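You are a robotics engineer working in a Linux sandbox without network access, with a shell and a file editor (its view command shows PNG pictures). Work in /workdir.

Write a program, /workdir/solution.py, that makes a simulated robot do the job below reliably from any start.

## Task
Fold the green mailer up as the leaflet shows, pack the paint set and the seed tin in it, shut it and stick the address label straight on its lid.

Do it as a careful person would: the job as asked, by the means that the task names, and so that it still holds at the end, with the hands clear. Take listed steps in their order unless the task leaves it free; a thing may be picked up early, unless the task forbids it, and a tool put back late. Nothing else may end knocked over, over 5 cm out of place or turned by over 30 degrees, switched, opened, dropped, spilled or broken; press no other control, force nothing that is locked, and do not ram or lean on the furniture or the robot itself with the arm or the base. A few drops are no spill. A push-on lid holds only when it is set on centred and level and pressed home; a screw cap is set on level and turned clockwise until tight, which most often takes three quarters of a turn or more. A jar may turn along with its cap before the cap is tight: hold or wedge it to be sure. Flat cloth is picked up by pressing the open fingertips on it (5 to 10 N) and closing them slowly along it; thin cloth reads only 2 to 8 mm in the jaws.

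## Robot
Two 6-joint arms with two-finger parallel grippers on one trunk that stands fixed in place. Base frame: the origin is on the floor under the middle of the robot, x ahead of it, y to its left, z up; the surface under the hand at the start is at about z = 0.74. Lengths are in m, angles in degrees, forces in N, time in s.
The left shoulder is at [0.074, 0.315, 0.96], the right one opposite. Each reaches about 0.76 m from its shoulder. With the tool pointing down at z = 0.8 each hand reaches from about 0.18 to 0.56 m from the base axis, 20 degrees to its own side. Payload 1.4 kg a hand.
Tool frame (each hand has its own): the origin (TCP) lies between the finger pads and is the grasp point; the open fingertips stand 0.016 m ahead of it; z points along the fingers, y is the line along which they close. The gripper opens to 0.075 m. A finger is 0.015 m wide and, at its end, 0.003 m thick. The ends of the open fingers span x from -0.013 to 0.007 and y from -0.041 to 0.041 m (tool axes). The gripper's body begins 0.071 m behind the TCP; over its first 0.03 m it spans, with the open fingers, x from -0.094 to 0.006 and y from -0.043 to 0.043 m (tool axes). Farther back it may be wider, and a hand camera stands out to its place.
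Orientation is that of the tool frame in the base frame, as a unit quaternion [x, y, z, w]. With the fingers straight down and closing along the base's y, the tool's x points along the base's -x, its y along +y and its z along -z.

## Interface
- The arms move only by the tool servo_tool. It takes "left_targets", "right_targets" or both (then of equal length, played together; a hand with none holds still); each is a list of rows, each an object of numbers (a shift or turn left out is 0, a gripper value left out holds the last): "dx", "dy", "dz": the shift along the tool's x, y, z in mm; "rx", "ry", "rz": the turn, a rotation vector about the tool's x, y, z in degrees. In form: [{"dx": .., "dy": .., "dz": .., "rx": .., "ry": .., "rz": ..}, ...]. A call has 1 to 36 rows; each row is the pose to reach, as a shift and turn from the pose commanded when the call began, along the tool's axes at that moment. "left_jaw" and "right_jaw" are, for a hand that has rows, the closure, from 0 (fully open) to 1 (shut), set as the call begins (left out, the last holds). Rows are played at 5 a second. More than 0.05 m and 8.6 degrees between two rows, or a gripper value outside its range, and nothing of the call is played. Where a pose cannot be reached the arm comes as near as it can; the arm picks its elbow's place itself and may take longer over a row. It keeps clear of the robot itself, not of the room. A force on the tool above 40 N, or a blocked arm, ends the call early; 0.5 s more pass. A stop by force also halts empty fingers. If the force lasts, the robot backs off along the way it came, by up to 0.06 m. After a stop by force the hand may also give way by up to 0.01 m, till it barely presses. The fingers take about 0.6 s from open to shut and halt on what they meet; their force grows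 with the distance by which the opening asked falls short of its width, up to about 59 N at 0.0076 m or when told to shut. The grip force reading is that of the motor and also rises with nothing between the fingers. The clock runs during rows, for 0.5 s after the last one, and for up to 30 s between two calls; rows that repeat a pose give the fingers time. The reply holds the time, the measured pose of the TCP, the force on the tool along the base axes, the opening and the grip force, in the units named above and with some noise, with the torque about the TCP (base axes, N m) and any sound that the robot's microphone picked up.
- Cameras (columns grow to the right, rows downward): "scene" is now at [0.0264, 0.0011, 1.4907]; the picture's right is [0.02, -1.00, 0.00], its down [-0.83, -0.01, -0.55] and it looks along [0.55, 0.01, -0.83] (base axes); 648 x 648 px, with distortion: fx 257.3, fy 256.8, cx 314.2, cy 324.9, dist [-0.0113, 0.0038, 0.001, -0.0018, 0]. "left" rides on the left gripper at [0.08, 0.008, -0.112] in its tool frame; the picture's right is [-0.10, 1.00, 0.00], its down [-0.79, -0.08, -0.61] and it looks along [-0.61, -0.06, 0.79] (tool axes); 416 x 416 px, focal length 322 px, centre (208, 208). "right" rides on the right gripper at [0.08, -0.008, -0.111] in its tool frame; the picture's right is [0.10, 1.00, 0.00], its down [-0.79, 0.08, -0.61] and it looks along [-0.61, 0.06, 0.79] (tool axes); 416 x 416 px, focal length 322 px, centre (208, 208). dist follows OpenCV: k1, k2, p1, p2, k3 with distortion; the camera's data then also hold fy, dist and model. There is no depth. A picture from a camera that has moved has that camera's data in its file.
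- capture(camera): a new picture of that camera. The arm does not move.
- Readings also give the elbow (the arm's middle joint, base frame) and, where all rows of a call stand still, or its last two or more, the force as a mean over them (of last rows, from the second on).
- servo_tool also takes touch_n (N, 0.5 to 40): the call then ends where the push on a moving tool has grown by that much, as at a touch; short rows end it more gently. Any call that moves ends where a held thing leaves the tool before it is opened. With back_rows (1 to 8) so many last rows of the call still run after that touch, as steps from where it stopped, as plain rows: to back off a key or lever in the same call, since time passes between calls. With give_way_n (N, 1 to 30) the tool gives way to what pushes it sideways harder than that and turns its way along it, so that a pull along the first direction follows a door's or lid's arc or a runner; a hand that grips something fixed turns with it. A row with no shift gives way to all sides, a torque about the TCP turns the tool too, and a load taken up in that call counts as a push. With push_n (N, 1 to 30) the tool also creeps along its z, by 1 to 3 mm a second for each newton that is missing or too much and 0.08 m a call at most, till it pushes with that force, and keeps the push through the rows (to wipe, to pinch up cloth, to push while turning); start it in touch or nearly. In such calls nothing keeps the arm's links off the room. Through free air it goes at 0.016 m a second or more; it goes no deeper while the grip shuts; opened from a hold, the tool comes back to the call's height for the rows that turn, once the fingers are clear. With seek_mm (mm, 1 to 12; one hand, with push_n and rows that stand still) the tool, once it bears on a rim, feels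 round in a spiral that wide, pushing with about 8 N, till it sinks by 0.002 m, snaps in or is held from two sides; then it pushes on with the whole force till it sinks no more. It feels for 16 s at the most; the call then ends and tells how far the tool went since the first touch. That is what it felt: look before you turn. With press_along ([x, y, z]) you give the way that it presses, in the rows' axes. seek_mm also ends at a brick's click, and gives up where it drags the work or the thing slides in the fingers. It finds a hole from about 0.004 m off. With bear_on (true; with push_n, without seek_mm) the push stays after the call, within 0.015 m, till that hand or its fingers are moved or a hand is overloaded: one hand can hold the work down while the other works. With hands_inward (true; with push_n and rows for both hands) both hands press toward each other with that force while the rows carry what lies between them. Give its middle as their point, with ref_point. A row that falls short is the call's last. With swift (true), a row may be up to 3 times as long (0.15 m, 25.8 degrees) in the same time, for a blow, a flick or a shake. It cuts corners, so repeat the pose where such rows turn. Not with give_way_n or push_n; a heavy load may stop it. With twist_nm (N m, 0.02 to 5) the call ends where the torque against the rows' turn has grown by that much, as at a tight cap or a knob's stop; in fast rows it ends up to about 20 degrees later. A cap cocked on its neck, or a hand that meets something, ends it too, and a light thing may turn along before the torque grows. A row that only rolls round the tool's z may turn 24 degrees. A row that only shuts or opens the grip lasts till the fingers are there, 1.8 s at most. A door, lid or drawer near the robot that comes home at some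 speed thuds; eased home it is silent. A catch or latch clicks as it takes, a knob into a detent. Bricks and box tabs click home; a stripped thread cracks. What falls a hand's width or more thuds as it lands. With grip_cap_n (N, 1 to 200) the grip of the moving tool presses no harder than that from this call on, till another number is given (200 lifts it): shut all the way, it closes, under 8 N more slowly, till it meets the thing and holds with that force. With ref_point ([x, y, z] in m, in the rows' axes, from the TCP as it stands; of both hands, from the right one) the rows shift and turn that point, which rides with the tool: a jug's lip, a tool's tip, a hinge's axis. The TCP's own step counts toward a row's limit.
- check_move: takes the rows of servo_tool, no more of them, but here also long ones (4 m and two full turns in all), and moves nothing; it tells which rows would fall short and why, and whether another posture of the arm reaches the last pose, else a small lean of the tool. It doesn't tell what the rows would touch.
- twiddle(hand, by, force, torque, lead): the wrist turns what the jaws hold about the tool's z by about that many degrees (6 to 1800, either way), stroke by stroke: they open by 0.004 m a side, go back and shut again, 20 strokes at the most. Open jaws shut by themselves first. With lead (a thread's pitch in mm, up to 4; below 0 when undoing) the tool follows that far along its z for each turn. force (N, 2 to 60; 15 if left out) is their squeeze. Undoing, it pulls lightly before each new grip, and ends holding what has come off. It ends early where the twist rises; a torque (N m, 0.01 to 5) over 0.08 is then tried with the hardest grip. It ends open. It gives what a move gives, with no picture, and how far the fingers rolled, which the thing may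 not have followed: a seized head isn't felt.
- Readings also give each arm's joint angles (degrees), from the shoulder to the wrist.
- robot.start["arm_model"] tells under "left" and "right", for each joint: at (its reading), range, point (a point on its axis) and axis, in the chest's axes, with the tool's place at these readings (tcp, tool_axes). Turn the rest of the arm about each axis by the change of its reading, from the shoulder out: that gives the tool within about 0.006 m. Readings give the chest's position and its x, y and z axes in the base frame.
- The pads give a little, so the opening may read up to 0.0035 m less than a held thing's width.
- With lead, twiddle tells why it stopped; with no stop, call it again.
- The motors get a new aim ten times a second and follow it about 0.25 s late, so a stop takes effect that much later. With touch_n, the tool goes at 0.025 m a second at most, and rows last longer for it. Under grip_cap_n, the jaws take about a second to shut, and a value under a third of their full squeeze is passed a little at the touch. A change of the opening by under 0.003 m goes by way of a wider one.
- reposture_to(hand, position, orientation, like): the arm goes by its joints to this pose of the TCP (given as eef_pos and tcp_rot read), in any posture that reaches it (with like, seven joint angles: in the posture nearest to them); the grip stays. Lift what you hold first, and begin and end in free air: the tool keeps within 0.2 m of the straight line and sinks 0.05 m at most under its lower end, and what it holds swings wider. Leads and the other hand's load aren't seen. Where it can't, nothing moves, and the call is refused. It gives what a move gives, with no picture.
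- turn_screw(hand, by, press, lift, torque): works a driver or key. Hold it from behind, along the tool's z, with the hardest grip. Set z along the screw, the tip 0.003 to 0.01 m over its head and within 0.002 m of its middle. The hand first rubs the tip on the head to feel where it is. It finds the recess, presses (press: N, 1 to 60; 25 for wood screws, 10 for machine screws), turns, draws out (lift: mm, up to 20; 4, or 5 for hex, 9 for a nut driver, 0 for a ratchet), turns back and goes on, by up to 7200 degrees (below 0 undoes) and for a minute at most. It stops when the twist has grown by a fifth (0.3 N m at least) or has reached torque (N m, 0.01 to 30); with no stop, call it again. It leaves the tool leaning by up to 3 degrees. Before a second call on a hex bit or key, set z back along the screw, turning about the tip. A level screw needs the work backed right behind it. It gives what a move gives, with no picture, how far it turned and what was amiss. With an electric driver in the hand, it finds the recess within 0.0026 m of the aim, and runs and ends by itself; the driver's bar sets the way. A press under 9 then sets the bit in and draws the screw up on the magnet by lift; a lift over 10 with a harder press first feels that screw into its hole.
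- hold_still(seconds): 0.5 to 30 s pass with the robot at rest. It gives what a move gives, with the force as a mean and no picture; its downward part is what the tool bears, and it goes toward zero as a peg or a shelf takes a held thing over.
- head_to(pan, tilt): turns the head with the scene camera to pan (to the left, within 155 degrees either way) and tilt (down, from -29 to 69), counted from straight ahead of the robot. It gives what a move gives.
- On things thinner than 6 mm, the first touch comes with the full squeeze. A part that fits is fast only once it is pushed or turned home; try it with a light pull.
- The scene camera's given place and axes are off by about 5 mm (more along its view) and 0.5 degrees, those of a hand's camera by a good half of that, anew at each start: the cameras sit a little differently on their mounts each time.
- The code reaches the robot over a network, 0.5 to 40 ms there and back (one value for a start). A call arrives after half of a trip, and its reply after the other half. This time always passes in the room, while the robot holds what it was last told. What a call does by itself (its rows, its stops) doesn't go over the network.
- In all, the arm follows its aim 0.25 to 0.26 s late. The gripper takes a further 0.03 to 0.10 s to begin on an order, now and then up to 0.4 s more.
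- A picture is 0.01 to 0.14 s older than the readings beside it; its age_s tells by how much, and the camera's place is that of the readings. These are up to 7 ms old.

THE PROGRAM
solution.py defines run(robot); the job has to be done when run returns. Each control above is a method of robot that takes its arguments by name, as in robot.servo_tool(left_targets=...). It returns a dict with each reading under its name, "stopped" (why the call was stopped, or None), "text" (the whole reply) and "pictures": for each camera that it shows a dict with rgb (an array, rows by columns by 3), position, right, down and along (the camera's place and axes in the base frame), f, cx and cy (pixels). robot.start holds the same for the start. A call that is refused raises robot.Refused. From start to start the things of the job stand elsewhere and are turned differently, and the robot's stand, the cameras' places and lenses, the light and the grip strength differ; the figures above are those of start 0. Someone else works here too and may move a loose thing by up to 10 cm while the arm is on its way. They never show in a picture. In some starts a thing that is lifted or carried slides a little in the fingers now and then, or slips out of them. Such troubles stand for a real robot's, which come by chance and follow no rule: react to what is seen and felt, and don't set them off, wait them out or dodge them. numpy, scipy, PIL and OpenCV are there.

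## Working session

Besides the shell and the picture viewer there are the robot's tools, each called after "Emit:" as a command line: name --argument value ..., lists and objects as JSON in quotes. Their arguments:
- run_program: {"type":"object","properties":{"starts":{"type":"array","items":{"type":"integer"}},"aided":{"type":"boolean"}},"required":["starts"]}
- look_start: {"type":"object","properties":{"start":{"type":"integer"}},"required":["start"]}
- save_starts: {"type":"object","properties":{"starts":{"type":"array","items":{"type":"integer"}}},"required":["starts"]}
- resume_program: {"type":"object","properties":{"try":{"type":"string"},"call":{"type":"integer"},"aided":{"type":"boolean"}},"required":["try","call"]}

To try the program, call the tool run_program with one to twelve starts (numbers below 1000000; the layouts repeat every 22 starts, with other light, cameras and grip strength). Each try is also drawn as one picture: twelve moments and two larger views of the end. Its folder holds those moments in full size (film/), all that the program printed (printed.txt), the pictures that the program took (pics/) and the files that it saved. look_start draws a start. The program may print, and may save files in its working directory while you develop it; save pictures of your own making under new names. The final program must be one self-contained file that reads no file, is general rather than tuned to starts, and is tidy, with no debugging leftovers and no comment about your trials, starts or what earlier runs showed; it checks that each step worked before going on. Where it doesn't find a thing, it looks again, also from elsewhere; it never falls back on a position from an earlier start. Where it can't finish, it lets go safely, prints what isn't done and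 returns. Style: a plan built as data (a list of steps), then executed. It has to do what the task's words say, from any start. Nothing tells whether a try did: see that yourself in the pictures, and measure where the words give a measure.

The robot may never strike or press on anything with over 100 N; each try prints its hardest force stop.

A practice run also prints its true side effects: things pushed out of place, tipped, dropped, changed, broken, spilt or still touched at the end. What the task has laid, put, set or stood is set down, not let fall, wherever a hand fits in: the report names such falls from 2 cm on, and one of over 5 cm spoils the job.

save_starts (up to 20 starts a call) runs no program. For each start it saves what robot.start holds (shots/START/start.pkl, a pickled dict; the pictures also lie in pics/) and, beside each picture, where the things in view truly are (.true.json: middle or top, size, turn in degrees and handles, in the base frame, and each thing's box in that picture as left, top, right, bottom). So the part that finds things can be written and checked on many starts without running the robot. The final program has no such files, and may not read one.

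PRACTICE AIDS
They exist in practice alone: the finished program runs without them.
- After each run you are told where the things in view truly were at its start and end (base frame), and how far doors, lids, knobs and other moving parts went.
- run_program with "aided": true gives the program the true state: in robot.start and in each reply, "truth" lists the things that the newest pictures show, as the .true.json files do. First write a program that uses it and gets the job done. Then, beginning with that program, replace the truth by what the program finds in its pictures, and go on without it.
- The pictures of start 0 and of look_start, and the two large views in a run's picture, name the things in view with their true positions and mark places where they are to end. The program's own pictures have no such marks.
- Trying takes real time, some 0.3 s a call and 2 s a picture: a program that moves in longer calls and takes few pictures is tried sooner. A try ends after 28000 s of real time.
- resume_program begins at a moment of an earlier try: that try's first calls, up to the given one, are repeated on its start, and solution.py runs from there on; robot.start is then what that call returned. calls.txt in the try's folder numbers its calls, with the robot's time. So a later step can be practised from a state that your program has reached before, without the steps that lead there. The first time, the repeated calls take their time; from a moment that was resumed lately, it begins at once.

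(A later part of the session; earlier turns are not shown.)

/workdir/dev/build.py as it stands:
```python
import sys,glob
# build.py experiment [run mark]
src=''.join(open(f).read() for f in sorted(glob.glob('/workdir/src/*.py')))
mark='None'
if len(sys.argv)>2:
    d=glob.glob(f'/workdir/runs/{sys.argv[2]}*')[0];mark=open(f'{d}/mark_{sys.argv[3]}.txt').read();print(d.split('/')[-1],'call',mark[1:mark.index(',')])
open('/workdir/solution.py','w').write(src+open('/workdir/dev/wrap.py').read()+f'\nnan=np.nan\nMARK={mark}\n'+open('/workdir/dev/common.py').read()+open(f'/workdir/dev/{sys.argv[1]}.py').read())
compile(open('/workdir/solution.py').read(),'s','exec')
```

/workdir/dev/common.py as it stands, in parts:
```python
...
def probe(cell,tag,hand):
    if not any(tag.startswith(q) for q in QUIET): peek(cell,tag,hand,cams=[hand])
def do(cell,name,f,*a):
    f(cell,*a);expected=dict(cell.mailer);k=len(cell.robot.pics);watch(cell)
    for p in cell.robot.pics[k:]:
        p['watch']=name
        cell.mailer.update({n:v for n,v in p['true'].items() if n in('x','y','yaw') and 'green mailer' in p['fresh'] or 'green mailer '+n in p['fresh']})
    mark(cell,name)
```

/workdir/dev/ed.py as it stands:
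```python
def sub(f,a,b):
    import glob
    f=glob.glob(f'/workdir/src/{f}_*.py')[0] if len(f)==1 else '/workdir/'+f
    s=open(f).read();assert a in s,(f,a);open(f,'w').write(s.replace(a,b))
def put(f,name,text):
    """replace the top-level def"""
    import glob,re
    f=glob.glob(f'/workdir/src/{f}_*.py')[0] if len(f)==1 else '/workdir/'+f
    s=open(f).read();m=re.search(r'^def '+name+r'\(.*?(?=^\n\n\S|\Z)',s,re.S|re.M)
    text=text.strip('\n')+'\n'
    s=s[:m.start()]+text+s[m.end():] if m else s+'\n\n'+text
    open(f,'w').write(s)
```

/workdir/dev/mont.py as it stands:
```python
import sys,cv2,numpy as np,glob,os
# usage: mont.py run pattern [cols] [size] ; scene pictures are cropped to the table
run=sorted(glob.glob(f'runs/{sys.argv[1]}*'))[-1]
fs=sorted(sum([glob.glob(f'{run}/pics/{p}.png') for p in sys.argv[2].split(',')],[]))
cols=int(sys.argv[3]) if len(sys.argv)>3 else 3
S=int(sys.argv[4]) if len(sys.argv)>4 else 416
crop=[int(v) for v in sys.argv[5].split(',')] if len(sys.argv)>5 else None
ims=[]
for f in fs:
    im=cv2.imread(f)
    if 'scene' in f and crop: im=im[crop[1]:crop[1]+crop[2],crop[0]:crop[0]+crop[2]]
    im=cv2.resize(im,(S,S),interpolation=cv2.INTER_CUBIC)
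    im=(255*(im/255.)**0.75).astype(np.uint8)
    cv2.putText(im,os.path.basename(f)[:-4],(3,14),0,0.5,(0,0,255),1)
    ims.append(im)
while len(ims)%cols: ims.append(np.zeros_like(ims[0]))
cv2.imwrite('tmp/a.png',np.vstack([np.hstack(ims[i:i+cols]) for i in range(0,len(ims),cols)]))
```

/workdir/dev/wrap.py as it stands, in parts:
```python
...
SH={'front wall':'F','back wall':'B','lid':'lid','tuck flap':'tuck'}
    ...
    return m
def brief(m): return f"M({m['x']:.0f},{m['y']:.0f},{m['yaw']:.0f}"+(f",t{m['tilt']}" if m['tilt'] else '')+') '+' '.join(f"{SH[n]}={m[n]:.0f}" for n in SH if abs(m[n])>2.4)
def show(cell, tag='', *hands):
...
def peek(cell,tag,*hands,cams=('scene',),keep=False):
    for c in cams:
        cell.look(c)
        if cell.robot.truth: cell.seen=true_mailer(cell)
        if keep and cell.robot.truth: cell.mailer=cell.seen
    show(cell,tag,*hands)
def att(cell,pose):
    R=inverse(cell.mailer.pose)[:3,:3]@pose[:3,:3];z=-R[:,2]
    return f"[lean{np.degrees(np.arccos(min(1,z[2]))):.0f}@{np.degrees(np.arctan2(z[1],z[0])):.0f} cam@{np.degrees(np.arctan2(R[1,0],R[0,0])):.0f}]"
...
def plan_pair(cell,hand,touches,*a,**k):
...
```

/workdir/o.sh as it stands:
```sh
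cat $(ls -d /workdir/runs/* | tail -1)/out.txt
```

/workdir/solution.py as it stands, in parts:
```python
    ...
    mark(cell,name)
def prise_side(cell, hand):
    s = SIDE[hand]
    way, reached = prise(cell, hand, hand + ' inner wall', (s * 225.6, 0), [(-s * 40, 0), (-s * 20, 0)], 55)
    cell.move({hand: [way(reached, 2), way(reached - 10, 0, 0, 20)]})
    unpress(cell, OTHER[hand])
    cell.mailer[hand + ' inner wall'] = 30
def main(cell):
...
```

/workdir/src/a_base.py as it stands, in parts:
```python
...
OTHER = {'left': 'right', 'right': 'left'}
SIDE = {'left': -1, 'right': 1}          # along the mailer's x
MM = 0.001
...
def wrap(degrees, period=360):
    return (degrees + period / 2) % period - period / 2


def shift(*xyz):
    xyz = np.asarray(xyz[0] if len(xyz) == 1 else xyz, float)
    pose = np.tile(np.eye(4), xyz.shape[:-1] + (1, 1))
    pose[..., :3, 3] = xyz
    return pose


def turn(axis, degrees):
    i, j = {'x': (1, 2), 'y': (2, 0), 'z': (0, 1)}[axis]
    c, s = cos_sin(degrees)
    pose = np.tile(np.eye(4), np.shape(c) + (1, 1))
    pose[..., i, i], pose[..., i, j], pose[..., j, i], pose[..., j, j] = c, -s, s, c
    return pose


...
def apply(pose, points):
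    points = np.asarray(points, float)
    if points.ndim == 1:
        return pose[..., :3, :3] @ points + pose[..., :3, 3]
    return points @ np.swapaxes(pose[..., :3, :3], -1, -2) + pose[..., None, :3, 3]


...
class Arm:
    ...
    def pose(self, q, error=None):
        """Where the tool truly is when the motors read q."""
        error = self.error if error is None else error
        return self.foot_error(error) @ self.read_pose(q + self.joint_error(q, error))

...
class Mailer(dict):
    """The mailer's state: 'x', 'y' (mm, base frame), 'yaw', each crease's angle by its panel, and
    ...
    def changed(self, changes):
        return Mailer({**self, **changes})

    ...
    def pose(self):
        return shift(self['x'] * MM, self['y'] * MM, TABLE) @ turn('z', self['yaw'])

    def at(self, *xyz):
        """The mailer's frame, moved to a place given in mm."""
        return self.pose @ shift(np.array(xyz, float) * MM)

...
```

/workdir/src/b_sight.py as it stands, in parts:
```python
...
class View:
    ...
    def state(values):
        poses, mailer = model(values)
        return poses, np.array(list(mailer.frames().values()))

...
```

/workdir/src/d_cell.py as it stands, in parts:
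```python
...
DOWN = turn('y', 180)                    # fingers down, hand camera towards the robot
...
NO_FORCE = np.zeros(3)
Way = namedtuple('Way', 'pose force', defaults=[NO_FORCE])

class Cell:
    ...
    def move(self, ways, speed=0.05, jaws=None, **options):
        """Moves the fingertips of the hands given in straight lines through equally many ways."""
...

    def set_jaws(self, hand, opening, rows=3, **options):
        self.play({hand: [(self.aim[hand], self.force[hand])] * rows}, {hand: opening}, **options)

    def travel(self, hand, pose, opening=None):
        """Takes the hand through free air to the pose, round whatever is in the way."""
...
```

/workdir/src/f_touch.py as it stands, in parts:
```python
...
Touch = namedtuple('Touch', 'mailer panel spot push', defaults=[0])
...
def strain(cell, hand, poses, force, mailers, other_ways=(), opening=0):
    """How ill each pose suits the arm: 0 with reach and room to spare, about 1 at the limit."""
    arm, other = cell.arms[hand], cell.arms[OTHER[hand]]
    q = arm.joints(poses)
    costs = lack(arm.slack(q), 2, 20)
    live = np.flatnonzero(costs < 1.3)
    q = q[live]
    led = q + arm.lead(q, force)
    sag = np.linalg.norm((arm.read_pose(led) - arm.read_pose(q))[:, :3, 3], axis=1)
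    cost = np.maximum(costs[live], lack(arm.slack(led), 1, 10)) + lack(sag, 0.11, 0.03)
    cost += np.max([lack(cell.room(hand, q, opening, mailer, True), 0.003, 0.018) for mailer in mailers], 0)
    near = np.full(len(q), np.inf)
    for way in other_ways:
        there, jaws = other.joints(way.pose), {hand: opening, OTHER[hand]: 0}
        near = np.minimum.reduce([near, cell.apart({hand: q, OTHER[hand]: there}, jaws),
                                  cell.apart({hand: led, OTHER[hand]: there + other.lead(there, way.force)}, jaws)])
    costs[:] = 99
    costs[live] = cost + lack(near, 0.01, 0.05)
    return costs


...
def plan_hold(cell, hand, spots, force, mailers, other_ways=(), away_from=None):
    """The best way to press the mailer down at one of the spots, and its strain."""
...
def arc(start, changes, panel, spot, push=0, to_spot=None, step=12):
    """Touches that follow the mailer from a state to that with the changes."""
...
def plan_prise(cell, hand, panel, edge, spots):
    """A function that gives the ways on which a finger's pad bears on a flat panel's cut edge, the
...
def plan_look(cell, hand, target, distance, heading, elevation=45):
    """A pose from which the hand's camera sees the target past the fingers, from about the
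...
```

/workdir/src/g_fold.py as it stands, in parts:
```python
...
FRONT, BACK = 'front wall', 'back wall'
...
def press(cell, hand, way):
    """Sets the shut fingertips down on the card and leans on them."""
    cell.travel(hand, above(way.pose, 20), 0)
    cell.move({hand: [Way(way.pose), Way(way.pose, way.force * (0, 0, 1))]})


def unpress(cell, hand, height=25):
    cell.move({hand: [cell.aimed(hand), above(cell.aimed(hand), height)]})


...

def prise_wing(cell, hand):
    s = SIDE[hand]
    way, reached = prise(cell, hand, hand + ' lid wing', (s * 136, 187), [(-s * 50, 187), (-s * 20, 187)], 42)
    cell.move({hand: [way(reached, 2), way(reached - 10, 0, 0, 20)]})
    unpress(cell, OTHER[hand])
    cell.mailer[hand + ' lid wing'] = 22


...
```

```bash
cd /workdir && sh o.sh | sed 's/Lfe=77//;s/Lbe=76//;s/Rfe=79 Rbe=61//;s/Lw=26//;s/F=49 B=41//'; ls runs/037*/pics/*.png | xargs -n1 basename | tr '\n' ' '
```

```text
728 #400 a0 l[-198,3,7] e[13,-2,2] F[8.7,0.2,-0.6] w31 M(411,6,-98) F=49 B=42    Rfe=78 Rbe=61
729 #403 a11 l[-192,4,18] e[14,0,6] F[8.8,0.5,-0.4] w31 M(411,0,-98) F=49 B=42 Lfe=76 Lbe=75 Lo=3  Rfe=78 Rbe=60
730 #406 a18 l[-189,4,26] e[14,0,4] F[8.9,0.3,-1.1] w31 M(411,-1,-98) F=49 B=42 Lfe=76 Lbe=75 Lt=9 Li=9  Rfe=78 Rbe=60
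732 #409 a25 l[-186,5,33] e[14,0,4] F[8.9,0.2,-1.9] w31 M(411,-1,-98) F=49 B=42 Lfe=76 Lbe=75 Lt=12 Li=13  Rfe=78 Rbe=60
736 #416 a1 l[-195,3,7] e[16,-2,2] F[2.2,-0.0,-0.1] w30 M(411,-1,-98) F=49 B=42 Lfe=76 Lbe=75  Rfe=78 Rbe=60
737 #419 a10 l[-194,3,17] e[14,-2,5] F[2.7,0.6,-0.0] w30 M(411,-1,-98) F=49 B=42 Lfe=76 Lbe=75 Lo=3  Rfe=78 Rbe=60
738 #422 a19 l[-193,3,27] e[14,-2,4] F[3.1,0.4,-0.5] w30 M(411,-1,-98) F=49 B=42 Lfe=76 Lbe=75 Lo=5 Lt=4 Li=4  Rfe=78 Rbe=60
740 #425 a27 l[-190,3,34] e[13,-2,3] F[3.6,0.3,-0.5] w30 M(411,-1,-98) F=49 B=42 Lfe=76 Lbe=75 Lo=6 Lt=6 Li=6  Rfe=78 Rbe=60
741 #428 a31 l[-189,2,39] e[10,-2,1] F[3.7,-0.1,0.0] w30 M(411,-1,-98) F=49 B=42 Lfe=76 Lbe=75 Lo=7 Lt=8 Li=7  Rfe=78 Rbe=60
742 #431 a37 l[-187,3,44] e[10,-2,2] F[4.2,0.2,-0.9] w30 M(411,-1,-98) F=49 B=42 Lfe=76 Lbe=75 Lo=8 Lt=10 Li=9  Rfe=78 Rbe=60
743 #434 a40 l[-185,2,47] e[7,-2,0] F[4.6,0.2,-0.7] w30 M(411,-1,-98) F=49 B=42 Lfe=76 Lbe=75 Lo=8 Lt=11 Li=11  Rfe=78 Rbe=60
743 #437 a44 l[-183,2,50] e[6,-2,1] F[4.8,0.2,-1.2] w30 M(411,-1,-98) F=49 B=42 Lfe=76 Lbe=75 Lo=8 Lt=13 Li=12  Rfe=78 Rbe=60
744 #440 a46 l[-182,2,51] e[5,-2,0] F[5.1,0.1,-0.9] w30 M(411,-1,-98) F=49 B=42 Lfe=76 Lbe=75 Lo=7 Lt=14 Li=14  Rfe=78 Rbe=60
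745 #443 a49 l[-157,-1,54] e[28,-5,1] F[1.0,0.2,0.4] w30 M(411,-1,-98) F=49 B=42 Lfe=76 Lbe=75  Rfe=78 Rbe=60
759 #454 == pl M(411,-1,-98)  Lfe=76 Lbe=75  Rfe=78 Rbe=60
JOLT row 5 (right hand): the force ['do', 'prise_side', 'prise', 'move']
784 #471 a1 r[202,1,11] e[-9,-2,5] F[-10.4,1.8,-4.4] w31 M(412,2,-98) F=49 B=43 Lfe=76 Lbe=75  Rfe=78 Rbe=60
785 #474 a7 r[197,3,17] e[-9,0,3] F[-9.5,0.6,0.5] w31 M(414,7,-98) F=49 B=43 Lfe=76 Lbe=75  Rfe=78 Rbe=60
786 #477 a12 r[194,4,22] e[-11,0,3] F[-9.1,0.1,0.5] w31 M(415,10,-98) F=49 B=44 Lfe=76 Lbe=75  Rfe=78 Rbe=60 Rt=3 Ri=3
787 #480 a17 r[192,3,28] e[-11,0,3] F[-9.2,0.2,-0.5] w31 M(415,10,-98) F=49 B=44 Lfe=76 Lbe=75  Rfe=78 Rbe=60 Rt=8 Ri=8
788 #483 a21 r[191,4,32] e[-11,0,3] F[-9.2,-0.0,-0.9] w31 M(415,10,-98) F=49 B=44 Lfe=76 Lbe=75  Rfe=78 Rbe=60 Rt=10 Ri=10
789 #486 a24 r[190,3,35] e[-10,0,2] F[-9.1,-0.2,-1.0] w31 M(415,10,-98) F=49 B=44 Lfe=76 Lbe=75  Rfe=78 Rbe=60 Rt=11 Ri=11
794 #493 a7 r[185,11,18] e[-26,8,12] F[-1.5,0.9,-2.9] w30 M(415,10,-98) F=49 B=44 Lfe=76 Lbe=75  Rfe=78 Rbe=60
795 #496 a21 r[177,12,32] e[-31,9,12] F[0.2,-0.3,1.0] w30 M(415,10,-98) F=49 B=44 Lfe=76 Lbe=75  Rfe=78 Rbe=60
813 #509 == pr M(415,10,-98)  Lfe=76 Lbe=75  Rfe=78 Rbe=60
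440_right.png 451_left.png 454_left.png 457_left.png 460_left.png 467_left.png 470_left.png 473_left.png 476_left.png 479_left.png 482_left.png 485_left.png 488_left.png 491_left.png 494_left.png 504_scene.png 505_left.png 506_right.png 523_right.png 526_right.png 529_right.png 532_right.png 535_right.png 538_right.png 545_right.png 548_right.png 560_scene.png 561_left.png 562_right.png 
```

```bash
cd /workdir && python3 - <<'E'
import sys;sys.path.insert(0,'dev')
from ed import *
put('g','prise','''
def prise(cell, hand, panel, edge, spots, passes):
    """Creases a flat panel by the friction of a fingertip on its cut edge, in passes of (push, angle)."""
    way, hold, worst = plan_prise(cell, hand, panel, edge, spots)
    radius = way(90).pose[2, 3] - way(0).pose[2, 3]
    press(cell, OTHER[hand], hold)
    cell.travel(hand, way(0, 0, 0, 12, 15).pose, 30)
    for push, goal in passes:
        cell.move({hand: [way(0, 0, 0, 12), way(0, 0, -3, 12), way(0, 1.5, -3)]}, speed=0.025)
        floor = cell.pose(hand)[2, 3] + 2 * MM
        cell.move({hand: [way(0, push, -3), way(0, push)], OTHER[hand]: [hold, hold]})
        for nudge in range(20):
            reached = np.degrees(np.arcsin(np.clip((cell.pose(hand)[2, 3] - floor) / radius, 0, 1)))
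            probe(cell, f'a{reached:.0f}', hand)
            if reached > goal or np.linalg.norm(cell.push(hand)) < 0.45 * push:
                break
            cell.move({hand: [way(reached, push, 1.8 + 0.15 * nudge, -0.6 * push, 7)]}, speed=0.02)
        cell.move({hand: [way(reached, 2), way(reached - 10, 0, 0, 15, 10)],
                   OTHER[hand]: [Way(hold.pose, hold.force * (0, 0, 1))] * 2})
    unpress(cell, OTHER[hand])
''')
put('g','prise_wing','''
def prise_wing(cell, hand):
    s = SIDE[hand]
    prise(cell, hand, hand + ' lid wing', (s * 136, 187), [(-s * 50, 187), (-s * 20, 187)], [(9.5, 22), (4.5, 42)])
    cell.mailer[hand + ' lid wing'] = 25
''')
put('g','prise_side','''
def prise_side(cell, hand):
    s = SIDE[hand]
    prise(cell, hand, hand + ' inner wall', (s * 225.6, 0), [(-s * 40, 0), (-s * 20, 0)], [(9, 50)])
    cell.mailer.update({hand + ' wall top': 9, hand + ' inner wall': 9})
''')
sub('dev/wrap.py',"def brief(m): return f\"M({m['x']:.0f},{m['y']:.0f},{m['yaw']:.0f}\"+(f\",t{m['tilt']}\" if m['tilt'] else '')+') '+' '.join(f\"{SH[n]}={m[n]:.0f}\" for n in SH if abs(m[n])>2.4)",
"""LAST=Mailer()
def brief(m):
    c=[n for n in ('x','y','yaw','tilt',*SH) if abs(m[n]-LAST[n])>1.9];LAST.update({n:m[n] for n in c})
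    return ' '.join(f"{SH.get(n,n)}={m[n]:.0f}" for n in c)""")
E
cat > dev/f8.py <<'E'
def main(cell):
    cell.mailer.update({FRONT:49,BACK:41})
    do(cell,'pl',prise_side,'left')
    do(cell,'pr',prise_side,'right')
E
python3 dev/build.py f8 036 rf
```

```text
036_start16 call 389
```

Emit:
resume_program --try "036_start16" --call 389 --aided true

```text
start 16: the program ran to its end; ended at 808 s after 135 calls; force stops 0; side effects: none; picture: runs/038_start16/film.png
truly, at the start (base frame, m): green mailer middle [0.44, 0.021, 0.741], turned -94.0 degrees; paint set middle [0.459, 0.448, 0.758], turned 6.0 degrees; green mailer inside top [0.444, 0.021, 0.743], turned -94.0 degrees; seed tin middle [0.468, 0.358, 0.758], turned 6.0 degrees; address label middle [0.467, -0.293, 0.815], turned -100.0 degrees; green mailer left front ear middle [0.36, 0.141, 0.741], turned to -0.0 degrees (shut 90.0, open 0.0); green mailer left wall top middle [0.45, 0.181, 0.741], turned to 0.0 degrees (shut 90.0, open 0.0); green mailer left inner wall middle [0.452, 0.215, 0.741], turned to 0.0 degrees (shut 90.0, open 0.0); green mailer left outer wall middle [0.447, 0.146, 0.741], turned to -0.0 degrees (shut 90.0, open 0.0); green mailer front wall middle [0.352, 0.026, 0.741], turned to 0.0 degrees (shut 90.0, open 0.0); green mailer left back ear middle [0.533, 0.13, 0.741], turned to 0.0 degrees (shut 90.0, open 0.0); label feeder middle [0.511, -0.301, 0.777], turned -100.0 degrees; gift board middle [0.464, 0.4, 0.744], turned 6.0 degrees; green mailer back wall middle [0.528, 0.016, 0.741], turned to -0.0 degrees (shut 90.0, open 0.0); green mailer right inner wall middle [0.428, -0.173, 0.741], turned to 0.0 degrees (shut 90.0, open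 0.0); green mailer right front ear middle [0.346, -0.088, 0.741], turned to -0.0 degrees (shut 90.0, open 0.0)
truly, at the end (base frame, m): green mailer middle [0.422, 0.003, 0.741], turned -98.0 degrees; paint set middle [0.459, 0.448, 0.758], turned 6.0 degrees; green mailer inside top [0.426, 0.003, 0.743], turned -98.0 degrees; seed tin middle [0.468, 0.358, 0.758], turned 6.0 degrees; address label middle [0.467, -0.293, 0.815], turned -100.0 degrees; green mailer left front ear middle [0.378, 0.106, 0.78], turned to 76.1 degrees (shut 90.0, open 0.0); green mailer right front ear middle [0.351, -0.083, 0.78], turned to 77.8 degrees (shut 90.0, open 0.0); green mailer right inner wall middle [0.395, -0.189, 0.744], turned to 6.8 degrees (shut 90.0, open 0.0); green mailer left inner wall middle [0.448, 0.191, 0.759], turned to 26.6 degrees (shut 90.0, open 0.0); green mailer right wall top middle [0.399, -0.155, 0.742], turned to -1.6 degrees (shut 90.0, open 0.0); green mailer right back ear middle [0.471, -0.107, 0.778], turned to 60.2 degrees (shut 90.0, open 0.0); green mailer right outer wall middle [0.404, -0.12, 0.742], turned to 0.2 degrees (shut 90.0, open 0.0); green mailer left wall top middle [0.444, 0.162, 0.742], turned to 4.0 degrees (shut 90.0, open 0.0); green mailer right lid wing middle [0.55, -0.121, 0.821], turned to -1.3 degrees (shut 90.0, open 0.0); green mailer left outer wall middle [0.439, 0.127, 0.742], turned to 0.6 degrees (shut 90.0, open 0.0); green mailer left back ear middle [0.497, 0.09, 0.78], turned to 75.1 degrees (shut 90.0, open 0.0)
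truly, parts that move: green mailer left front ear turns from 90 (shut) to 0 (open) degrees: -0 at the start, -0 to 76.8 on the way, 76.1 at the end; green mailer left wall top turns from 90 (shut) to 0 (open) degrees: 0 at the start, -0.1 to 16.9 on the way, 4 at the end; green mailer left inner wall turns from 90 (shut) to 0 (open) degrees: 0 at the start, -0.2 to 57.3 on the way, 26.6 at the end; green mailer left outer wall turns from 90 (shut) to 0 (open) degrees: -0 at the start, -0 to 5.3 on the way, 0.6 at the end; green mailer front wall turns from 90 (shut) to 0 (open) degrees: 0 at the start, 0 to 49.1 on the way, 49.1 at the end; green mailer left back ear turns from 90 (shut) to 0 (open) degrees: 0 at the start, 0 to 75.8 on the way, 75.1 at the end; green mailer back wall turns from 90 (shut) to 0 (open) degrees: -0 at the start, -0 to 43.1 on the way, 43.1 at the end; green mailer right inner wall turns from 90 (shut) to 0 (open) degrees: 0 at the start, 0 to 26.3 on the way, 6.8 at the end
```

```bash
cd /workdir && sh o.sh; python3 - <<'E'
import glob,os
f=sorted(glob.glob('/workdir/runs/038*/pics/*.png'))[-3:]
os.system("python3 dev/mont.py 038 '%s' 3 416 220,160,200"%','.join(os.path.basename(x)[:-4] for x in f))
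E
```

```text
728 #400 a1 l[-200,4,7] e[11,-1,3] F[8.5,0.3,-0.8] w30 x=412 y=7 yaw=-98 F=49 B=42 Lfe=77 Lbe=76 Lw=26 Rfe=78 Rbe=61
730 #403 a11 l[-194,5,19] e[12,0,6] F[8.7,0.5,-0.7] w31 y=2 Lo=3 Lt=3 Li=2
731 #406 a18 l[-191,4,26] e[12,0,3] F[8.5,-0.0,-0.7] w31 Lo=-0 Lt=9 Li=9
732 #409 a25 l[-189,4,33] e[11,0,3] F[8.8,0.1,-1.6] w31 Lt=12 Li=12
732 #412 a29 l[-188,4,37] e[10,-1,2] F[8.6,-0.2,-2.1] w31 Lt=14 Li=14
734 #415 a32 l[-186,4,40] e[10,0,1] F[8.6,0.0,-2.7] w31 Li=17
734 #418 a34 l[-184,4,41] e[9,0,0] F[8.7,0.1,-2.6] w31 Li=20
735 #421 a36 l[-182,4,43] e[10,-1,1] F[8.5,-0.1,-2.8] w31 Li=23
736 #424 a38 l[-177,4,45] e[14,-1,1] F[7.8,-0.2,-2.5] w31 Li=30
736 #427 a39 l[-175,4,46] e[14,-1,1] F[7.8,-0.3,-2.7] w31 Li=32
737 #430 a44 l[-171,4,50] e[17,-1,3] F[7.5,-0.2,-3.7] w31 Li=37
738 #433 a47 l[-150,2,52] e[35,-3,3] F[3.8,-0.2,-2.4] w30 Lo=2 Lt=17 Li=56
739 #436 a46 l[-148,1,52] e[35,-3,1] F[3.4,-0.3,-2.3] w30 
740 #439 a47 l[-145,1,52] e[38,-4,1] F[3.0,-0.4,-1.8] w30 Lo=5
753 #450 == pl Lo=0 Lt=4 Li=27
776 #463 a1 r[204,1,10] e[-8,-2,4] F[-10.1,2.2,-4.8] w31 y=4
777 #466 a5 r[201,3,15] e[-5,0,2] F[-9.6,0.9,0.3] w31 y=6
778 #469 a10 r[199,3,20] e[-6,0,2] F[-9.4,0.5,-0.2] w31 y=8 Rt=2 Ri=2
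778 #472 a15 r[197,3,26] e[-7,0,4] F[-9.9,0.8,-1.7] w31 x=414 Rt=7 Ri=7
779 #475 a19 r[196,3,30] e[-6,0,3] F[-9.7,0.5,-1.7] w31 Rt=9 Ri=9
780 #478 a22 r[195,3,33] e[-6,0,1] F[-9.7,0.1,-1.0] w31 
781 #481 a24 r[194,3,35] e[-5,0,2] F[-9.8,0.3,-1.9] w31 Rt=11 Ri=12
782 #484 a28 r[192,3,38] e[-6,0,3] F[-10.1,0.9,-3.3] w31 
782 #487 a30 r[191,3,41] e[-5,-1,3] F[-9.9,0.6,-3.8] w31 Rt=14 Ri=15
783 #490 a33 r[189,3,44] e[-5,-1,3] F[-10.4,1.3,-4.9] w31 Ri=18
784 #493 a35 r[188,3,46] e[-5,0,3] F[-10.1,0.8,-4.6] w31 
785 #496 a35 r[188,3,46] e[-4,0,1] F[-10.0,0.1,-3.2] w31 Ri=20
786 #499 a36 r[188,3,46] e[-4,0,1] F[-10.1,0.4,-3.6] w31 
786 #502 a38 r[186,3,48] e[-5,-1,3] F[-10.6,1.3,-5.2] w31 Ri=23
787 #505 a40 r[185,3,50] e[-5,-1,3] F[-10.5,1.1,-5.3] w31 
788 #508 a41 r[184,3,51] e[-5,-1,3] F[-10.6,1.1,-5.4] w31 Ri=26
789 #511 a56 r[141,1,62] e[-46,-2,13] F[-2.8,1.1,-2.8] w30 Rt=-2 Ri=7
808 #524 == pr 
```

View /workdir/tmp/a.png

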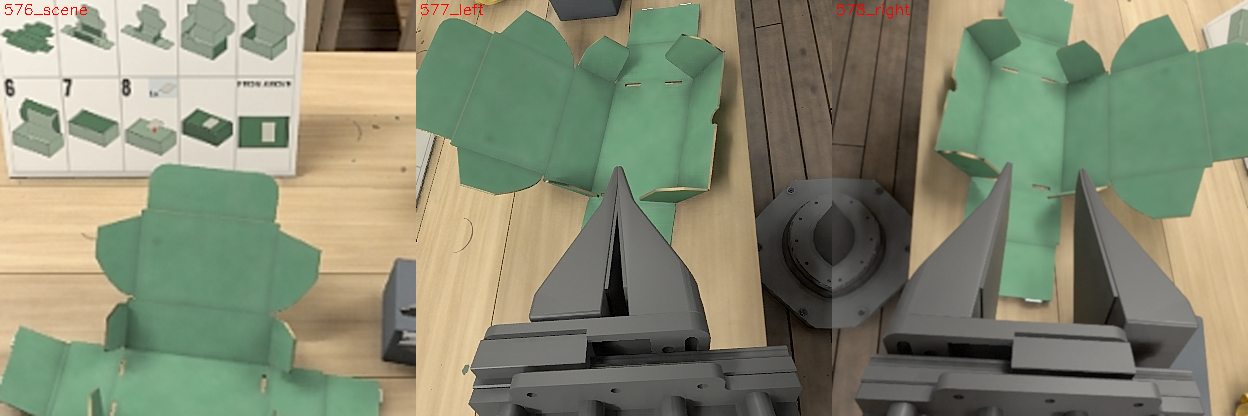

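```bash
cd /workdir && python3 - <<'E'
import sys;sys.path.insert(0,'dev')
from ed import *
sub('d',"'pose force', defaults=[NO_FORCE])","'pose force opening', defaults=[NO_FORCE, 0])")
sub('d',"    def set_jaws(",'''    def follow(self, hand, ways, most, **options):
        """Goes through the ways, each time with the push (at most so many newtons) that the last one took."""
        extra = NO_FORCE
        for way in ways:
            force = way.force + extra
            force = force * min(1, most / (np.linalg.norm(force) + 1e-9))
            self.move({hand: [Way(way.pose, force)]}, jaws={hand: way.opening}, **options)
            extra = self.push(hand) - way.force
            probe(self, 'f', hand)

    def set_jaws(''')
sub('f',"{hand: opening, OTHER[hand]: 0}","{hand: opening, OTHER[hand]: way.opening}")
sub('g',"way(reached, push, 1.8 + 0.15 * nudge, -0.6 * push, 7)]}, speed=0.02","way(reached + 5, push, 1.8 + 0.15 * nudge, -0.6 * push, 5)]}, speed=0.04")
put('f','plan_sideways','''
def plan_sideways(cell, hand, ways_for, mailers, spots):
    """The best of ways_for(attitude), for upright attitudes that close along the mailer's x; the other
    hand's hold at one of the spots; and the worst strain."""
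    force = np.array([0, 0, -12])
    options = [ways_for(turn('z', heading) @ DOWN @ turn('y', -tilt)) for heading in (90, -90) for tilt in (15, 5, 25, 35)]
    hold, _ = plan_hold(cell, OTHER[hand], spots[:1], force, mailers,
                        away_from=np.array([way.pose[:3, 3] for way in options[0]]))
    worst, best = min((max(strain(cell, hand, way.pose[None], way.force, [None], [hold], way.opening)[0]
                           for way in ways) + 0.1 * (number % 4), number) for number, ways in enumerate(options))
    hold, cost = plan_hold(cell, OTHER[hand], spots, force, mailers, options[best])
    print('side', best, worst, cost, att(cell, hold.pose))
    return options[best], hold, max(worst, cost)
''')
put('g','roll_side','''
def roll_side(cell, hand):
    """The inner finger raises the side and rolls it over; the outer one comes down behind it."""
    s, mailer = SIDE[hand], cell.mailer
    outer, top, inner = (f'{hand} {name}' for name in ('outer wall', 'wall top', 'inner wall'))
    # outer wall, fold (degrees); fingertip's place on the inner wall, opening (mm); outward lean; push
    stages = [(15, 35, 45, 0, 55, 0.7), (35, 38, 42, 0, 50, 1), (55, 40, 42, 20, 45, 1), (72, 42, 42, 40, 40, 1),
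              (86, 50, 40, 58, 35, 1.5), (90, 70, 40, 62, 32, 2.5), (90, 90, 40, 62, 30, 2.7), (90, 108, 40, 57, 25, 2.7),
              (90, 125, 42, 50, 20, 2.7), (90, 140, 45, 42, 12, 2), (90, 155, 45, 30, 6, 0), (90, 180, 43, 9, 0, 0)]
    states = [mailer.changed({outer: row[0], top: max(row[1] - 25, 0) * 0.58, inner: row[1] - max(row[1] - 25, 0) * 0.58})
              for row in stages]

    def ways_for(attitude):
        def way(tip, opening, lean, force=NO_FORCE):
            leaning = turn('z', mailer['yaw']) @ turn('y', s * lean)
            return Way(shift(tip) @ leaning @ shift(s * opening / 2 * MM, 0, 0) @ attitude @ shift(0, 0, -16 * MM),
                       force, opening)

        frames = [state.frames()[inner] for state in states]
        return ([way(mailer.at(s * x, 0, z)[:3, 3], 0, 55) for x, z in ((245, 20), (238, 7), (208, 7))] +
                [way(apply(frame, (0, place * MM, -3 * MM)), opening, lean, frame[:3, 2] * push)
                 for frame, (_, _, place, opening, lean, push) in zip(frames, stages)])

    ways, hold, worst = plan_sideways(cell, hand, ways_for, states, [(-s * 50, 0), (-s * 35, 0), (-s * 65, 0)])
    press(cell, OTHER[hand], hold)
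    cell.travel(hand, ways[0].pose, 0)
    cell.move({hand: ways[1:3]}, speed=0.03)
    cell.follow(hand, ways[3:], 5, grip_cap_n=15)
    cell.mailer = states[-1]
''')
E
cat > dev/f8.py <<'E'
def main(cell):
    cell.mailer.update({FRONT:49,BACK:41})
    roll_side(cell,'left')
    unpress(cell,'right');cell.travel('right', plan_look(cell, 'right', cell.mailer.at(-80,0,30)[:3,3], 0.3, -100));peek(cell,'e','left',cams=['right'])
    mark(cell,'rolled')
E
python3 dev/build.py f8 038 pr; python3 dev/fake.py | grep -v ' #[0-9]* '
```

```text
038_start16 call 524
side 1 2.4384079398185294 0.01725186396601803 [lean10@90 cam@-75]
 cpu 6
```

Emit:
resume_program --try "038_start16" --call 524 --aided true

```text
start 16: the program ran to its end; ended at 848 s after 49 calls; force stops 0; side effects: none; picture: runs/039_start16/film.png
truly, at the start (base frame, m): green mailer middle [0.44, 0.021, 0.741], turned -94.0 degrees; paint set middle [0.459, 0.448, 0.758], turned 6.0 degrees; green mailer inside top [0.444, 0.021, 0.743], turned -94.0 degrees; seed tin middle [0.468, 0.358, 0.758], turned 6.0 degrees; address label middle [0.467, -0.293, 0.815], turned -100.0 degrees; green mailer left front ear middle [0.36, 0.141, 0.741], turned to -0.0 degrees (shut 90.0, open 0.0); green mailer left wall top middle [0.45, 0.181, 0.741], turned to 0.0 degrees (shut 90.0, open 0.0); green mailer left inner wall middle [0.452, 0.215, 0.741], turned to 0.0 degrees (shut 90.0, open 0.0); green mailer left outer wall middle [0.447, 0.146, 0.741], turned to -0.0 degrees (shut 90.0, open 0.0); green mailer front wall middle [0.352, 0.026, 0.741], turned to 0.0 degrees (shut 90.0, open 0.0); green mailer left back ear middle [0.533, 0.13, 0.741], turned to 0.0 degrees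 (shut 90.0, open 0.0); label feeder middle [0.511, -0.301, 0.777], turned -100.0 degrees; gift board middle [0.464, 0.4, 0.744], turned 6.0 degrees; green mailer back wall middle [0.528, 0.016, 0.741], turned to -0.0 degrees (shut 90.0, open 0.0); green mailer right inner wall middle [0.428, -0.173, 0.741], turned to 0.0 degrees (shut 90.0, open 0.0); green mailer right front ear middle [0.346, -0.088, 0.741], turned to -0.0 degrees (shut 90.0, open 0.0)
truly, at the end (base frame, m): green mailer middle [0.423, -0.017, 0.741], turned -98.0 degrees; green mailer inside top [0.427, -0.018, 0.743], turned -98.0 degrees; seed tin middle [0.469, 0.352, 0.758], turned 4.0 degrees; address label middle [0.467, -0.293, 0.815], turned -100.0 degrees; green mailer left outer wall middle [0.441, 0.105, 0.752], turned to 18.6 degrees (shut 90.0, open 0.0); green mailer left wall top middle [0.445, 0.138, 0.763], turned to 5.6 degrees (shut 90.0, open 0.0); green mailer left inner wall middle [0.445, 0.135, 0.795], turned to 76.4 degrees (shut 90.0, open 0.0); green mailer left front ear middle [0.381, 0.086, 0.78], turned to 76.5 degrees (shut 90.0, open 0.0); green mailer left back ear middle [0.496, 0.069, 0.78], turned to 75.8 degrees (shut 90.0, open 0.0); green mailer right back ear middle [0.469, -0.127, 0.778], turned to 59.9 degrees (shut 90.0, open 0.0); green mailer back wall middle [0.501, -0.028, 0.764], turned to 45.2 degrees (shut 90.0, open 0.0); green mailer front wall middle [0.347, -0.006, 0.766], turned to 51.1 degrees (shut 90.0, open 0.0); green mailer lid middle [0.561, -0.038, 0.824], turned to -1.1 degrees (shut 90.0, open 0.0); green mailer right front ear middle [0.353, -0.103, 0.78], turned to 77.4 degrees (shut 90.0, open 0.0); green mailer right lid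 wing middle [0.547, -0.142, 0.824], turned to -1.2 degrees (shut 90.0, open 0.0); green mailer left lid wing middle [0.57, 0.065, 0.832], turned to 26.1 degrees (shut 90.0, open 0.0)
truly, parts that move: green mailer left front ear turns from 90 (shut) to 0 (open) degrees: -0 at the start, -0 to 84.1 on the way, 76.5 at the end; green mailer left wall top turns from 90 (shut) to 0 (open) degrees: 0 at the start, -0.1 to 17.2 on the way, 5.6 at the end; green mailer left inner wall turns from 90 (shut) to 0 (open) degrees: 0 at the start, -0.2 to 148.6 on the way, 76.4 at the end; green mailer left outer wall turns from 90 (shut) to 0 (open) degrees: -0 at the start, -0 to 55.3 on the way, 18.6 at the end; green mailer front wall turns from 90 (shut) to 0 (open) degrees: 0 at the start, 0 to 66.6 on the way, 51.1 at the end; green mailer left back ear turns from 90 (shut) to 0 (open) degrees: 0 at the start, 0 to 83.4 on the way, 75.8 at the end; green mailer back wall turns from 90 (shut) to 0 (open) degrees: -0 at the start, -0 to 45.2 on the way, 45.2 at the end; green mailer right inner wall turns from 90 (shut) to 0 (open) degrees: 0 at the start, 0 to 26.3 on the way, 6.8 at the end
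```

```bash
cd /workdir && sh o.sh; python3 dev/mont.py 039 '*' 5 280
```

```text
side 1 2.4384079398185294 0.01725186396601803 [lean10@90 cam@-75]
829 #535 f l[-191,-2,54] e[2,-2,0] F[-0.1,-0.3,0.9] w0 x=414 y=8 yaw=-98 F=49 B=43 Lfe=76 Lbe=75 Lo=10 Lt=8 Li=36 Lw=26 Rfe=78 Rbe=60 Ri=7
830 #538 f l[-167,-1,83] e[0,-1,0] F[0.3,-0.9,0.8] w0 Lo=22 Lt=13 Li=49
831 #541 f l[-141,-3,96] e[-1,-3,0] F[0.6,-1.3,0.2] w20 Lo=40 Li=51
833 #544 f l[-114,-5,97] e[2,-4,1] F[0.1,-1.4,-0.3] w40 Lo=55 Lt=15 Li=55
834 #547 f l[-100,-6,86] e[-6,-6,0] F[2.4,-0.4,-2.3] w58 Lo=47 Lt=17 Li=72
835 #550 f l[-98,-6,75] e[-17,-5,3] F[8.1,0.9,-8.0] w62 Lfe=69 Lo=41 Li=92
836 #553 f l[-100,-5,70] e[-23,-5,11] F[12.1,3.0,-11.5] w62 F=52 Lfe=64 Lo=37
837 #556 f l[-106,-2,51] e[-30,-2,2] F[11.4,2.3,-8.1] w57 y=-2 F=67 Lfe=36 Lo=17 Lt=15 Li=96
838 #559 f l[-104,-2,37] e[-29,-1,-3] F[10.5,1.3,-4.7] w50 y=-10 F=62 Lfe=42 Lo=7 Li=102
839 #562 f l[-60,0,35] e[17,0,2] F[2.4,0.4,-0.5] w42 y=-13 F=51 B=45 Lfe=84 Lbe=83 Lo=18 Lt=12 Li=148
840 #565 f l[-55,6,36] e[25,6,9] F[0.5,0.3,-0.8] w31 Lfe=80 Lbe=80 Lt=8 Li=127
841 #568 f l[-85,2,19] e[3,3,-5] F[-0.2,-0.0,1.2] w9 Lfe=77 Lbe=76 Lt=6 Li=76
848 #573 e l[-85,2,19] e[3,2,-5] F[-0.1,0.1,1.1] w9 
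848 #573 == rolled 
```

View /workdir/tmp/a.png

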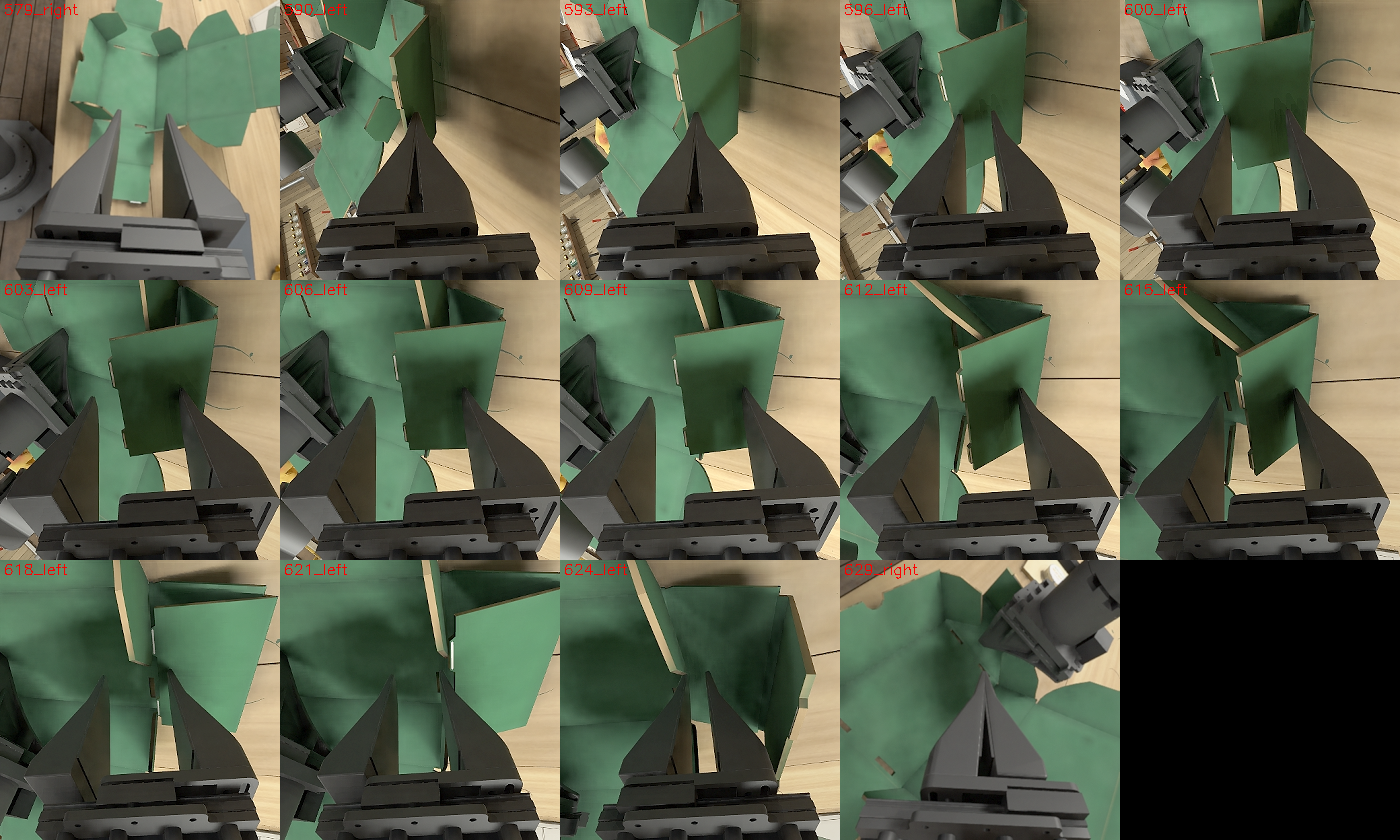

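```bash
cd /workdir && python3 - <<'E'
import sys;sys.path.insert(0,'dev')
from ed import *
sub('d',"            probe(self, 'f', hand)\n","""            probe(self, 'f', hand)
            if np.linalg.norm(self.push(hand)) > most + 3:
                return False
        return True
""")
sub('d','that the last one took."""','that the last one took.\n        Ends early, giving False, where it takes much more."""')
put('g','stroke','''
def stroke(cell, hand, inward, outward, spots, most=4):
    """One hand goes through the touches while the other holds the mailer down at one of the spots."""
    ways, hold, worst = plan_pair(cell, hand, inward + outward, spots)
    press(cell, OTHER[hand], hold)
    cell.travel(hand, ways[0].pose, 0)
    cell.follow(hand, ways[1:len(inward)], most)
    cell.move({hand: ways[len(inward):]}, speed=0.08)
    unpress(cell, OTHER[hand])
''')
put('g','raise_side','''
def raise_side(cell, hand):
    s, mailer, outer, inner = SIDE[hand], cell.mailer, hand + ' outer wall', hand + ' inner wall'
    lifted = mailer.changed({inner: max(mailer[inner], 35)})
    entry = [Touch(mailer, None, (s * 243, 0, 20)), Touch(mailer, None, (s * 237, 0, 4)),
             Touch(lifted.changed({outer: 8}), None, (s * 205, 0, 5))]
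    up = arc(lifted.changed({outer: 28}), {outer: 115}, outer, (s * 150, 0, 0), 2.2, (s * 143, 0, 0), 20)
    ease = arc(up[-1].mailer, {outer: 58}, outer, (s * 143, 0, 0), (1, 0), (s * 150, 0, 15), 20)
    stroke(cell, hand, entry + up, ease, [(-s * 30, 0), (-s * 10, 0), (-s * 50, 0)])
    cell.mailer[outer] = 58
''')
sub('g','''[(15, 35, 45, 0, 55, 0.7), (35, 38, 42, 0, 50, 1), (55, 40, 42, 20, 45, 1), (72, 42, 42, 40, 40, 1),
              (86, 50, 40, 58, 35, 1.5), (90, 70, 40, 62, 32, 2.5), (90, 90, 40, 62, 30, 2.7), (90, 108, 40, 57, 25, 2.7),''',
'''[(45, 25, 38, 68, 45, 0), (65, 35, 38, 68, 48, 0.5), (80, 45, 38, 68, 48, 1),
              (90, 55, 38, 68, 48, 1.5), (92, 72, 38, 68, 44, 2.5), (92, 90, 38, 62, 36, 2.7), (90, 108, 40, 55, 27, 2.7),''')
sub('g','''([way(mailer.at(s * x, 0, z)[:3, 3], 0, 55) for x, z in ((245, 20), (238, 7), (208, 7))] +
                [way''','[way')
sub('g','in zip(frames, stages)])','in zip(frames, stages)]')
sub('g','''    cell.move({hand: ways[1:3]}, speed=0.03)
    cell.follow(hand, ways[3:], 5''','''    cell.follow(hand, ways[1:], 5''')
sub('dev/f8.py',"    roll_side","    do(cell,'raised',raise_side,'left')\n    roll_side")
E
python3 dev/build.py f8 038 pr; python3 dev/fake.py | grep -v ' #[0-9]* '
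```

```text
038_start16 call 524
raise_side strain 0.15 hold [lean30@45 cam@28] [50. -0.] push [lean40@-162 cam@-74] [lean60@-167 cam@-76] [lean60@180 cam@-90]
side 0 0.0011105661459619239 0.009208878832653766 [lean10@-180 cam@-105]
 cpu 14
```

Emit:
resume_program --try "038_start16" --call 524 --aided true

```text
start 16: the program ran to its end; ended at 885 s after 59 calls; force stops 0; side effects: kit box left inner is still touched; picture: runs/040_start16/film.png
truly, at the start (base frame, m): green mailer middle [0.44, 0.021, 0.741], turned -94.0 degrees; paint set middle [0.459, 0.448, 0.758], turned 6.0 degrees; green mailer inside top [0.444, 0.021, 0.743], turned -94.0 degrees; seed tin middle [0.468, 0.358, 0.758], turned 6.0 degrees; address label middle [0.467, -0.293, 0.815], turned -100.0 degrees; green mailer left front ear middle [0.36, 0.141, 0.741], turned to -0.0 degrees (shut 90.0, open 0.0); green mailer left wall top middle [0.45, 0.181, 0.741], turned to 0.0 degrees (shut 90.0, open 0.0); green mailer left inner wall middle [0.452, 0.215, 0.741], turned to 0.0 degrees (shut 90.0, open 0.0); green mailer left outer wall middle [0.447, 0.146, 0.741], turned to -0.0 degrees (shut 90.0, open 0.0); green mailer front wall middle [0.352, 0.026, 0.741], turned to 0.0 degrees (shut 90.0, open 0.0); green mailer left back ear middle [0.533, 0.13, 0.741], turned to 0.0 degrees (shut 90.0, open 0.0); label feeder middle [0.511, -0.301, 0.777], turned -100.0 degrees; gift board middle [0.464, 0.4, 0.744], turned 6.0 degrees; green mailer back wall middle [0.528, 0.016, 0.741], turned to -0.0 degrees (shut 90.0, open 0.0); green mailer right inner wall middle [0.428, -0.173, 0.741], turned to 0.0 degrees (shut 90.0, open 0.0); green mailer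 right front ear middle [0.346, -0.088, 0.741], turned to -0.0 degrees (shut 90.0, open 0.0)
truly, at the end (base frame, m): green mailer middle [0.422, -0.001, 0.741], turned -99.0 degrees; paint set middle [0.459, 0.448, 0.758], turned 6.0 degrees; green mailer inside top [0.426, -0.001, 0.743], turned -99.0 degrees; seed tin middle [0.468, 0.358, 0.758], turned 6.0 degrees; address label middle [0.467, -0.293, 0.815], turned -100.0 degrees; green mailer left wall top middle [0.435, 0.079, 0.807], turned to 12.5 degrees (shut 90.0, open 0.0); green mailer left inner wall middle [0.43, 0.048, 0.817], turned to 53.4 degrees (shut 90.0, open 0.0); green mailer left outer wall middle [0.436, 0.086, 0.773], turned to 100.4 degrees (shut 90.0, open 0.0); green mailer left front ear middle [0.378, 0.09, 0.78], turned to 106.0 degrees (shut 90.0, open 0.0); green mailer left back ear middle [0.495, 0.072, 0.78], turned to 107.0 degrees (shut 90.0, open 0.0); green mailer right back ear middle [0.468, -0.111, 0.778], turned to 60.2 degrees (shut 90.0, open 0.0); green mailer front wall middle [0.346, 0.011, 0.765], turned to 48.8 degrees (shut 90.0, open 0.0); green mailer back wall middle [0.5, -0.013, 0.764], turned to 45.9 degrees (shut 90.0, open 0.0); green mailer lid middle [0.56, -0.022, 0.825], turned to -1.2 degrees (shut 90.0, open 0.0); green mailer right lid wing middle [0.545, -0.126, 0.825], turned to -1.2 degrees (shut 90.0, open 0.0); green mailer right front ear middle [0.35, -0.086, 0.78], turned to 77.7 degrees (shut 90.0, open 0.0)
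truly, parts that move: green mailer left front ear turns from 90 (shut) to 0 (open) degrees: -0 at the start, -0 to 106.5 on the way, 106 at the end; green mailer left wall top turns from 90 (shut) to 0 (open) degrees: 0 at the start, 0 to 12.5 on the way, 12.5 at the end; green mailer left inner wall turns from 90 (shut) to 0 (open) degrees: 0 at the start, 0 to 54.6 on the way, 53.4 at the end; green mailer left outer wall turns from 90 (shut) to 0 (open) degrees: -0 at the start, -0 to 100.9 on the way, 100.4 at the end; green mailer front wall turns from 90 (shut) to 0 (open) degrees: 0 at the start, 0 to 49.1 on the way, 48.8 at the end; green mailer left back ear turns from 90 (shut) to 0 (open) degrees: 0 at the start, 0 to 107.3 on the way, 107 at the end; green mailer back wall turns from 90 (shut) to 0 (open) degrees: -0 at the start, -0 to 45.9 on the way, 45.9 at the end; green mailer right inner wall turns from 90 (shut) to 0 (open) degrees: 0 at the start, 0 to 6.8 on the way, 6.8 at the end
```

```bash
cd /workdir && sh o.sh; cat > dev/last.py <<'E'
import sys,glob,os
# last.py slice cols size [crop] : montage of the newest run's pictures
run=sorted(glob.glob('runs/*'))[-1];f=sorted(glob.glob(run+'/pics/*.png'),key=lambda p:int(os.path.basename(p).split('_')[0]))
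f=eval('f['+sys.argv[1]+']')
os.system("python3 dev/mont.py %s '%s' %s"%(run[5:8],','.join(os.path.basename(x)[:-4] for x in f),' '.join(sys.argv[2:])))
E
python3 dev/last.py -10: 5 260
```

```text
raise_side strain 0.15 hold [lean30@45 cam@28] [50. -0.] push [lean40@-162 cam@-74] [lean60@-167 cam@-76] [lean60@180 cam@-90]
833 #535 f l[-236,-1,5] e[1,-1,-2] F[-0.7,-0.4,0.9] w0 x=414 y=8 yaw=-98 F=49 B=43 Lfe=76 Lbe=75 Lt=4 Li=27 Lw=26 Rfe=78 Rbe=60 Ri=7
834 #538 f l[-204,-2,9] e[1,-2,1] F[-0.8,-0.7,0.8] w0 
836 #541 f l[-154,2,30] e[-8,2,8] F[5.3,0.9,0.2] w0 y=6 Lo=26
838 #544 f l[-138,4,50] e[-3,4,12] F[7.0,0.5,-2.9] w0 y=4 Lo=46
857 #557 == raised B=41
side 0 0.001106233211550941 0.008046826812636725 [lean10@-180 cam@-105]
874 #566 f l[-141,-1,77] e[2,-1,-2] F[-0.6,-0.5,1.0] w68 B=44 Lo=68
875 #569 f l[-109,-1,78] e[0,-1,-1] F[-0.6,-1.1,0.6] w68 Lfe=84 Lbe=84 Lo=83 Lt=6 Li=31
876 #572 f l[-87,-3,70] e[-1,-2,-1] F[-0.1,-1.1,-0.4] w68 Lfe=93 Lbe=93 Lo=92 Lt=9 Li=39
877 #575 f l[-79,-4,62] e[-2,-3,0] F[1.0,-0.3,-3.4] w68 Lfe=98 Lbe=97 Lo=95 Li=53
878 #578 f l[-75,-3,64] e[0,-3,10] F[3.4,1.9,-9.8] w62 Lfe=104 Lbe=102 Lo=99 Lt=5
885 #583 e l[-72,-3,61] e[3,-2,6] F[1.0,0.8,-5.8] w62 Lfe=106 Lbe=107 Lt=12
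885 #583 == rolled 
```

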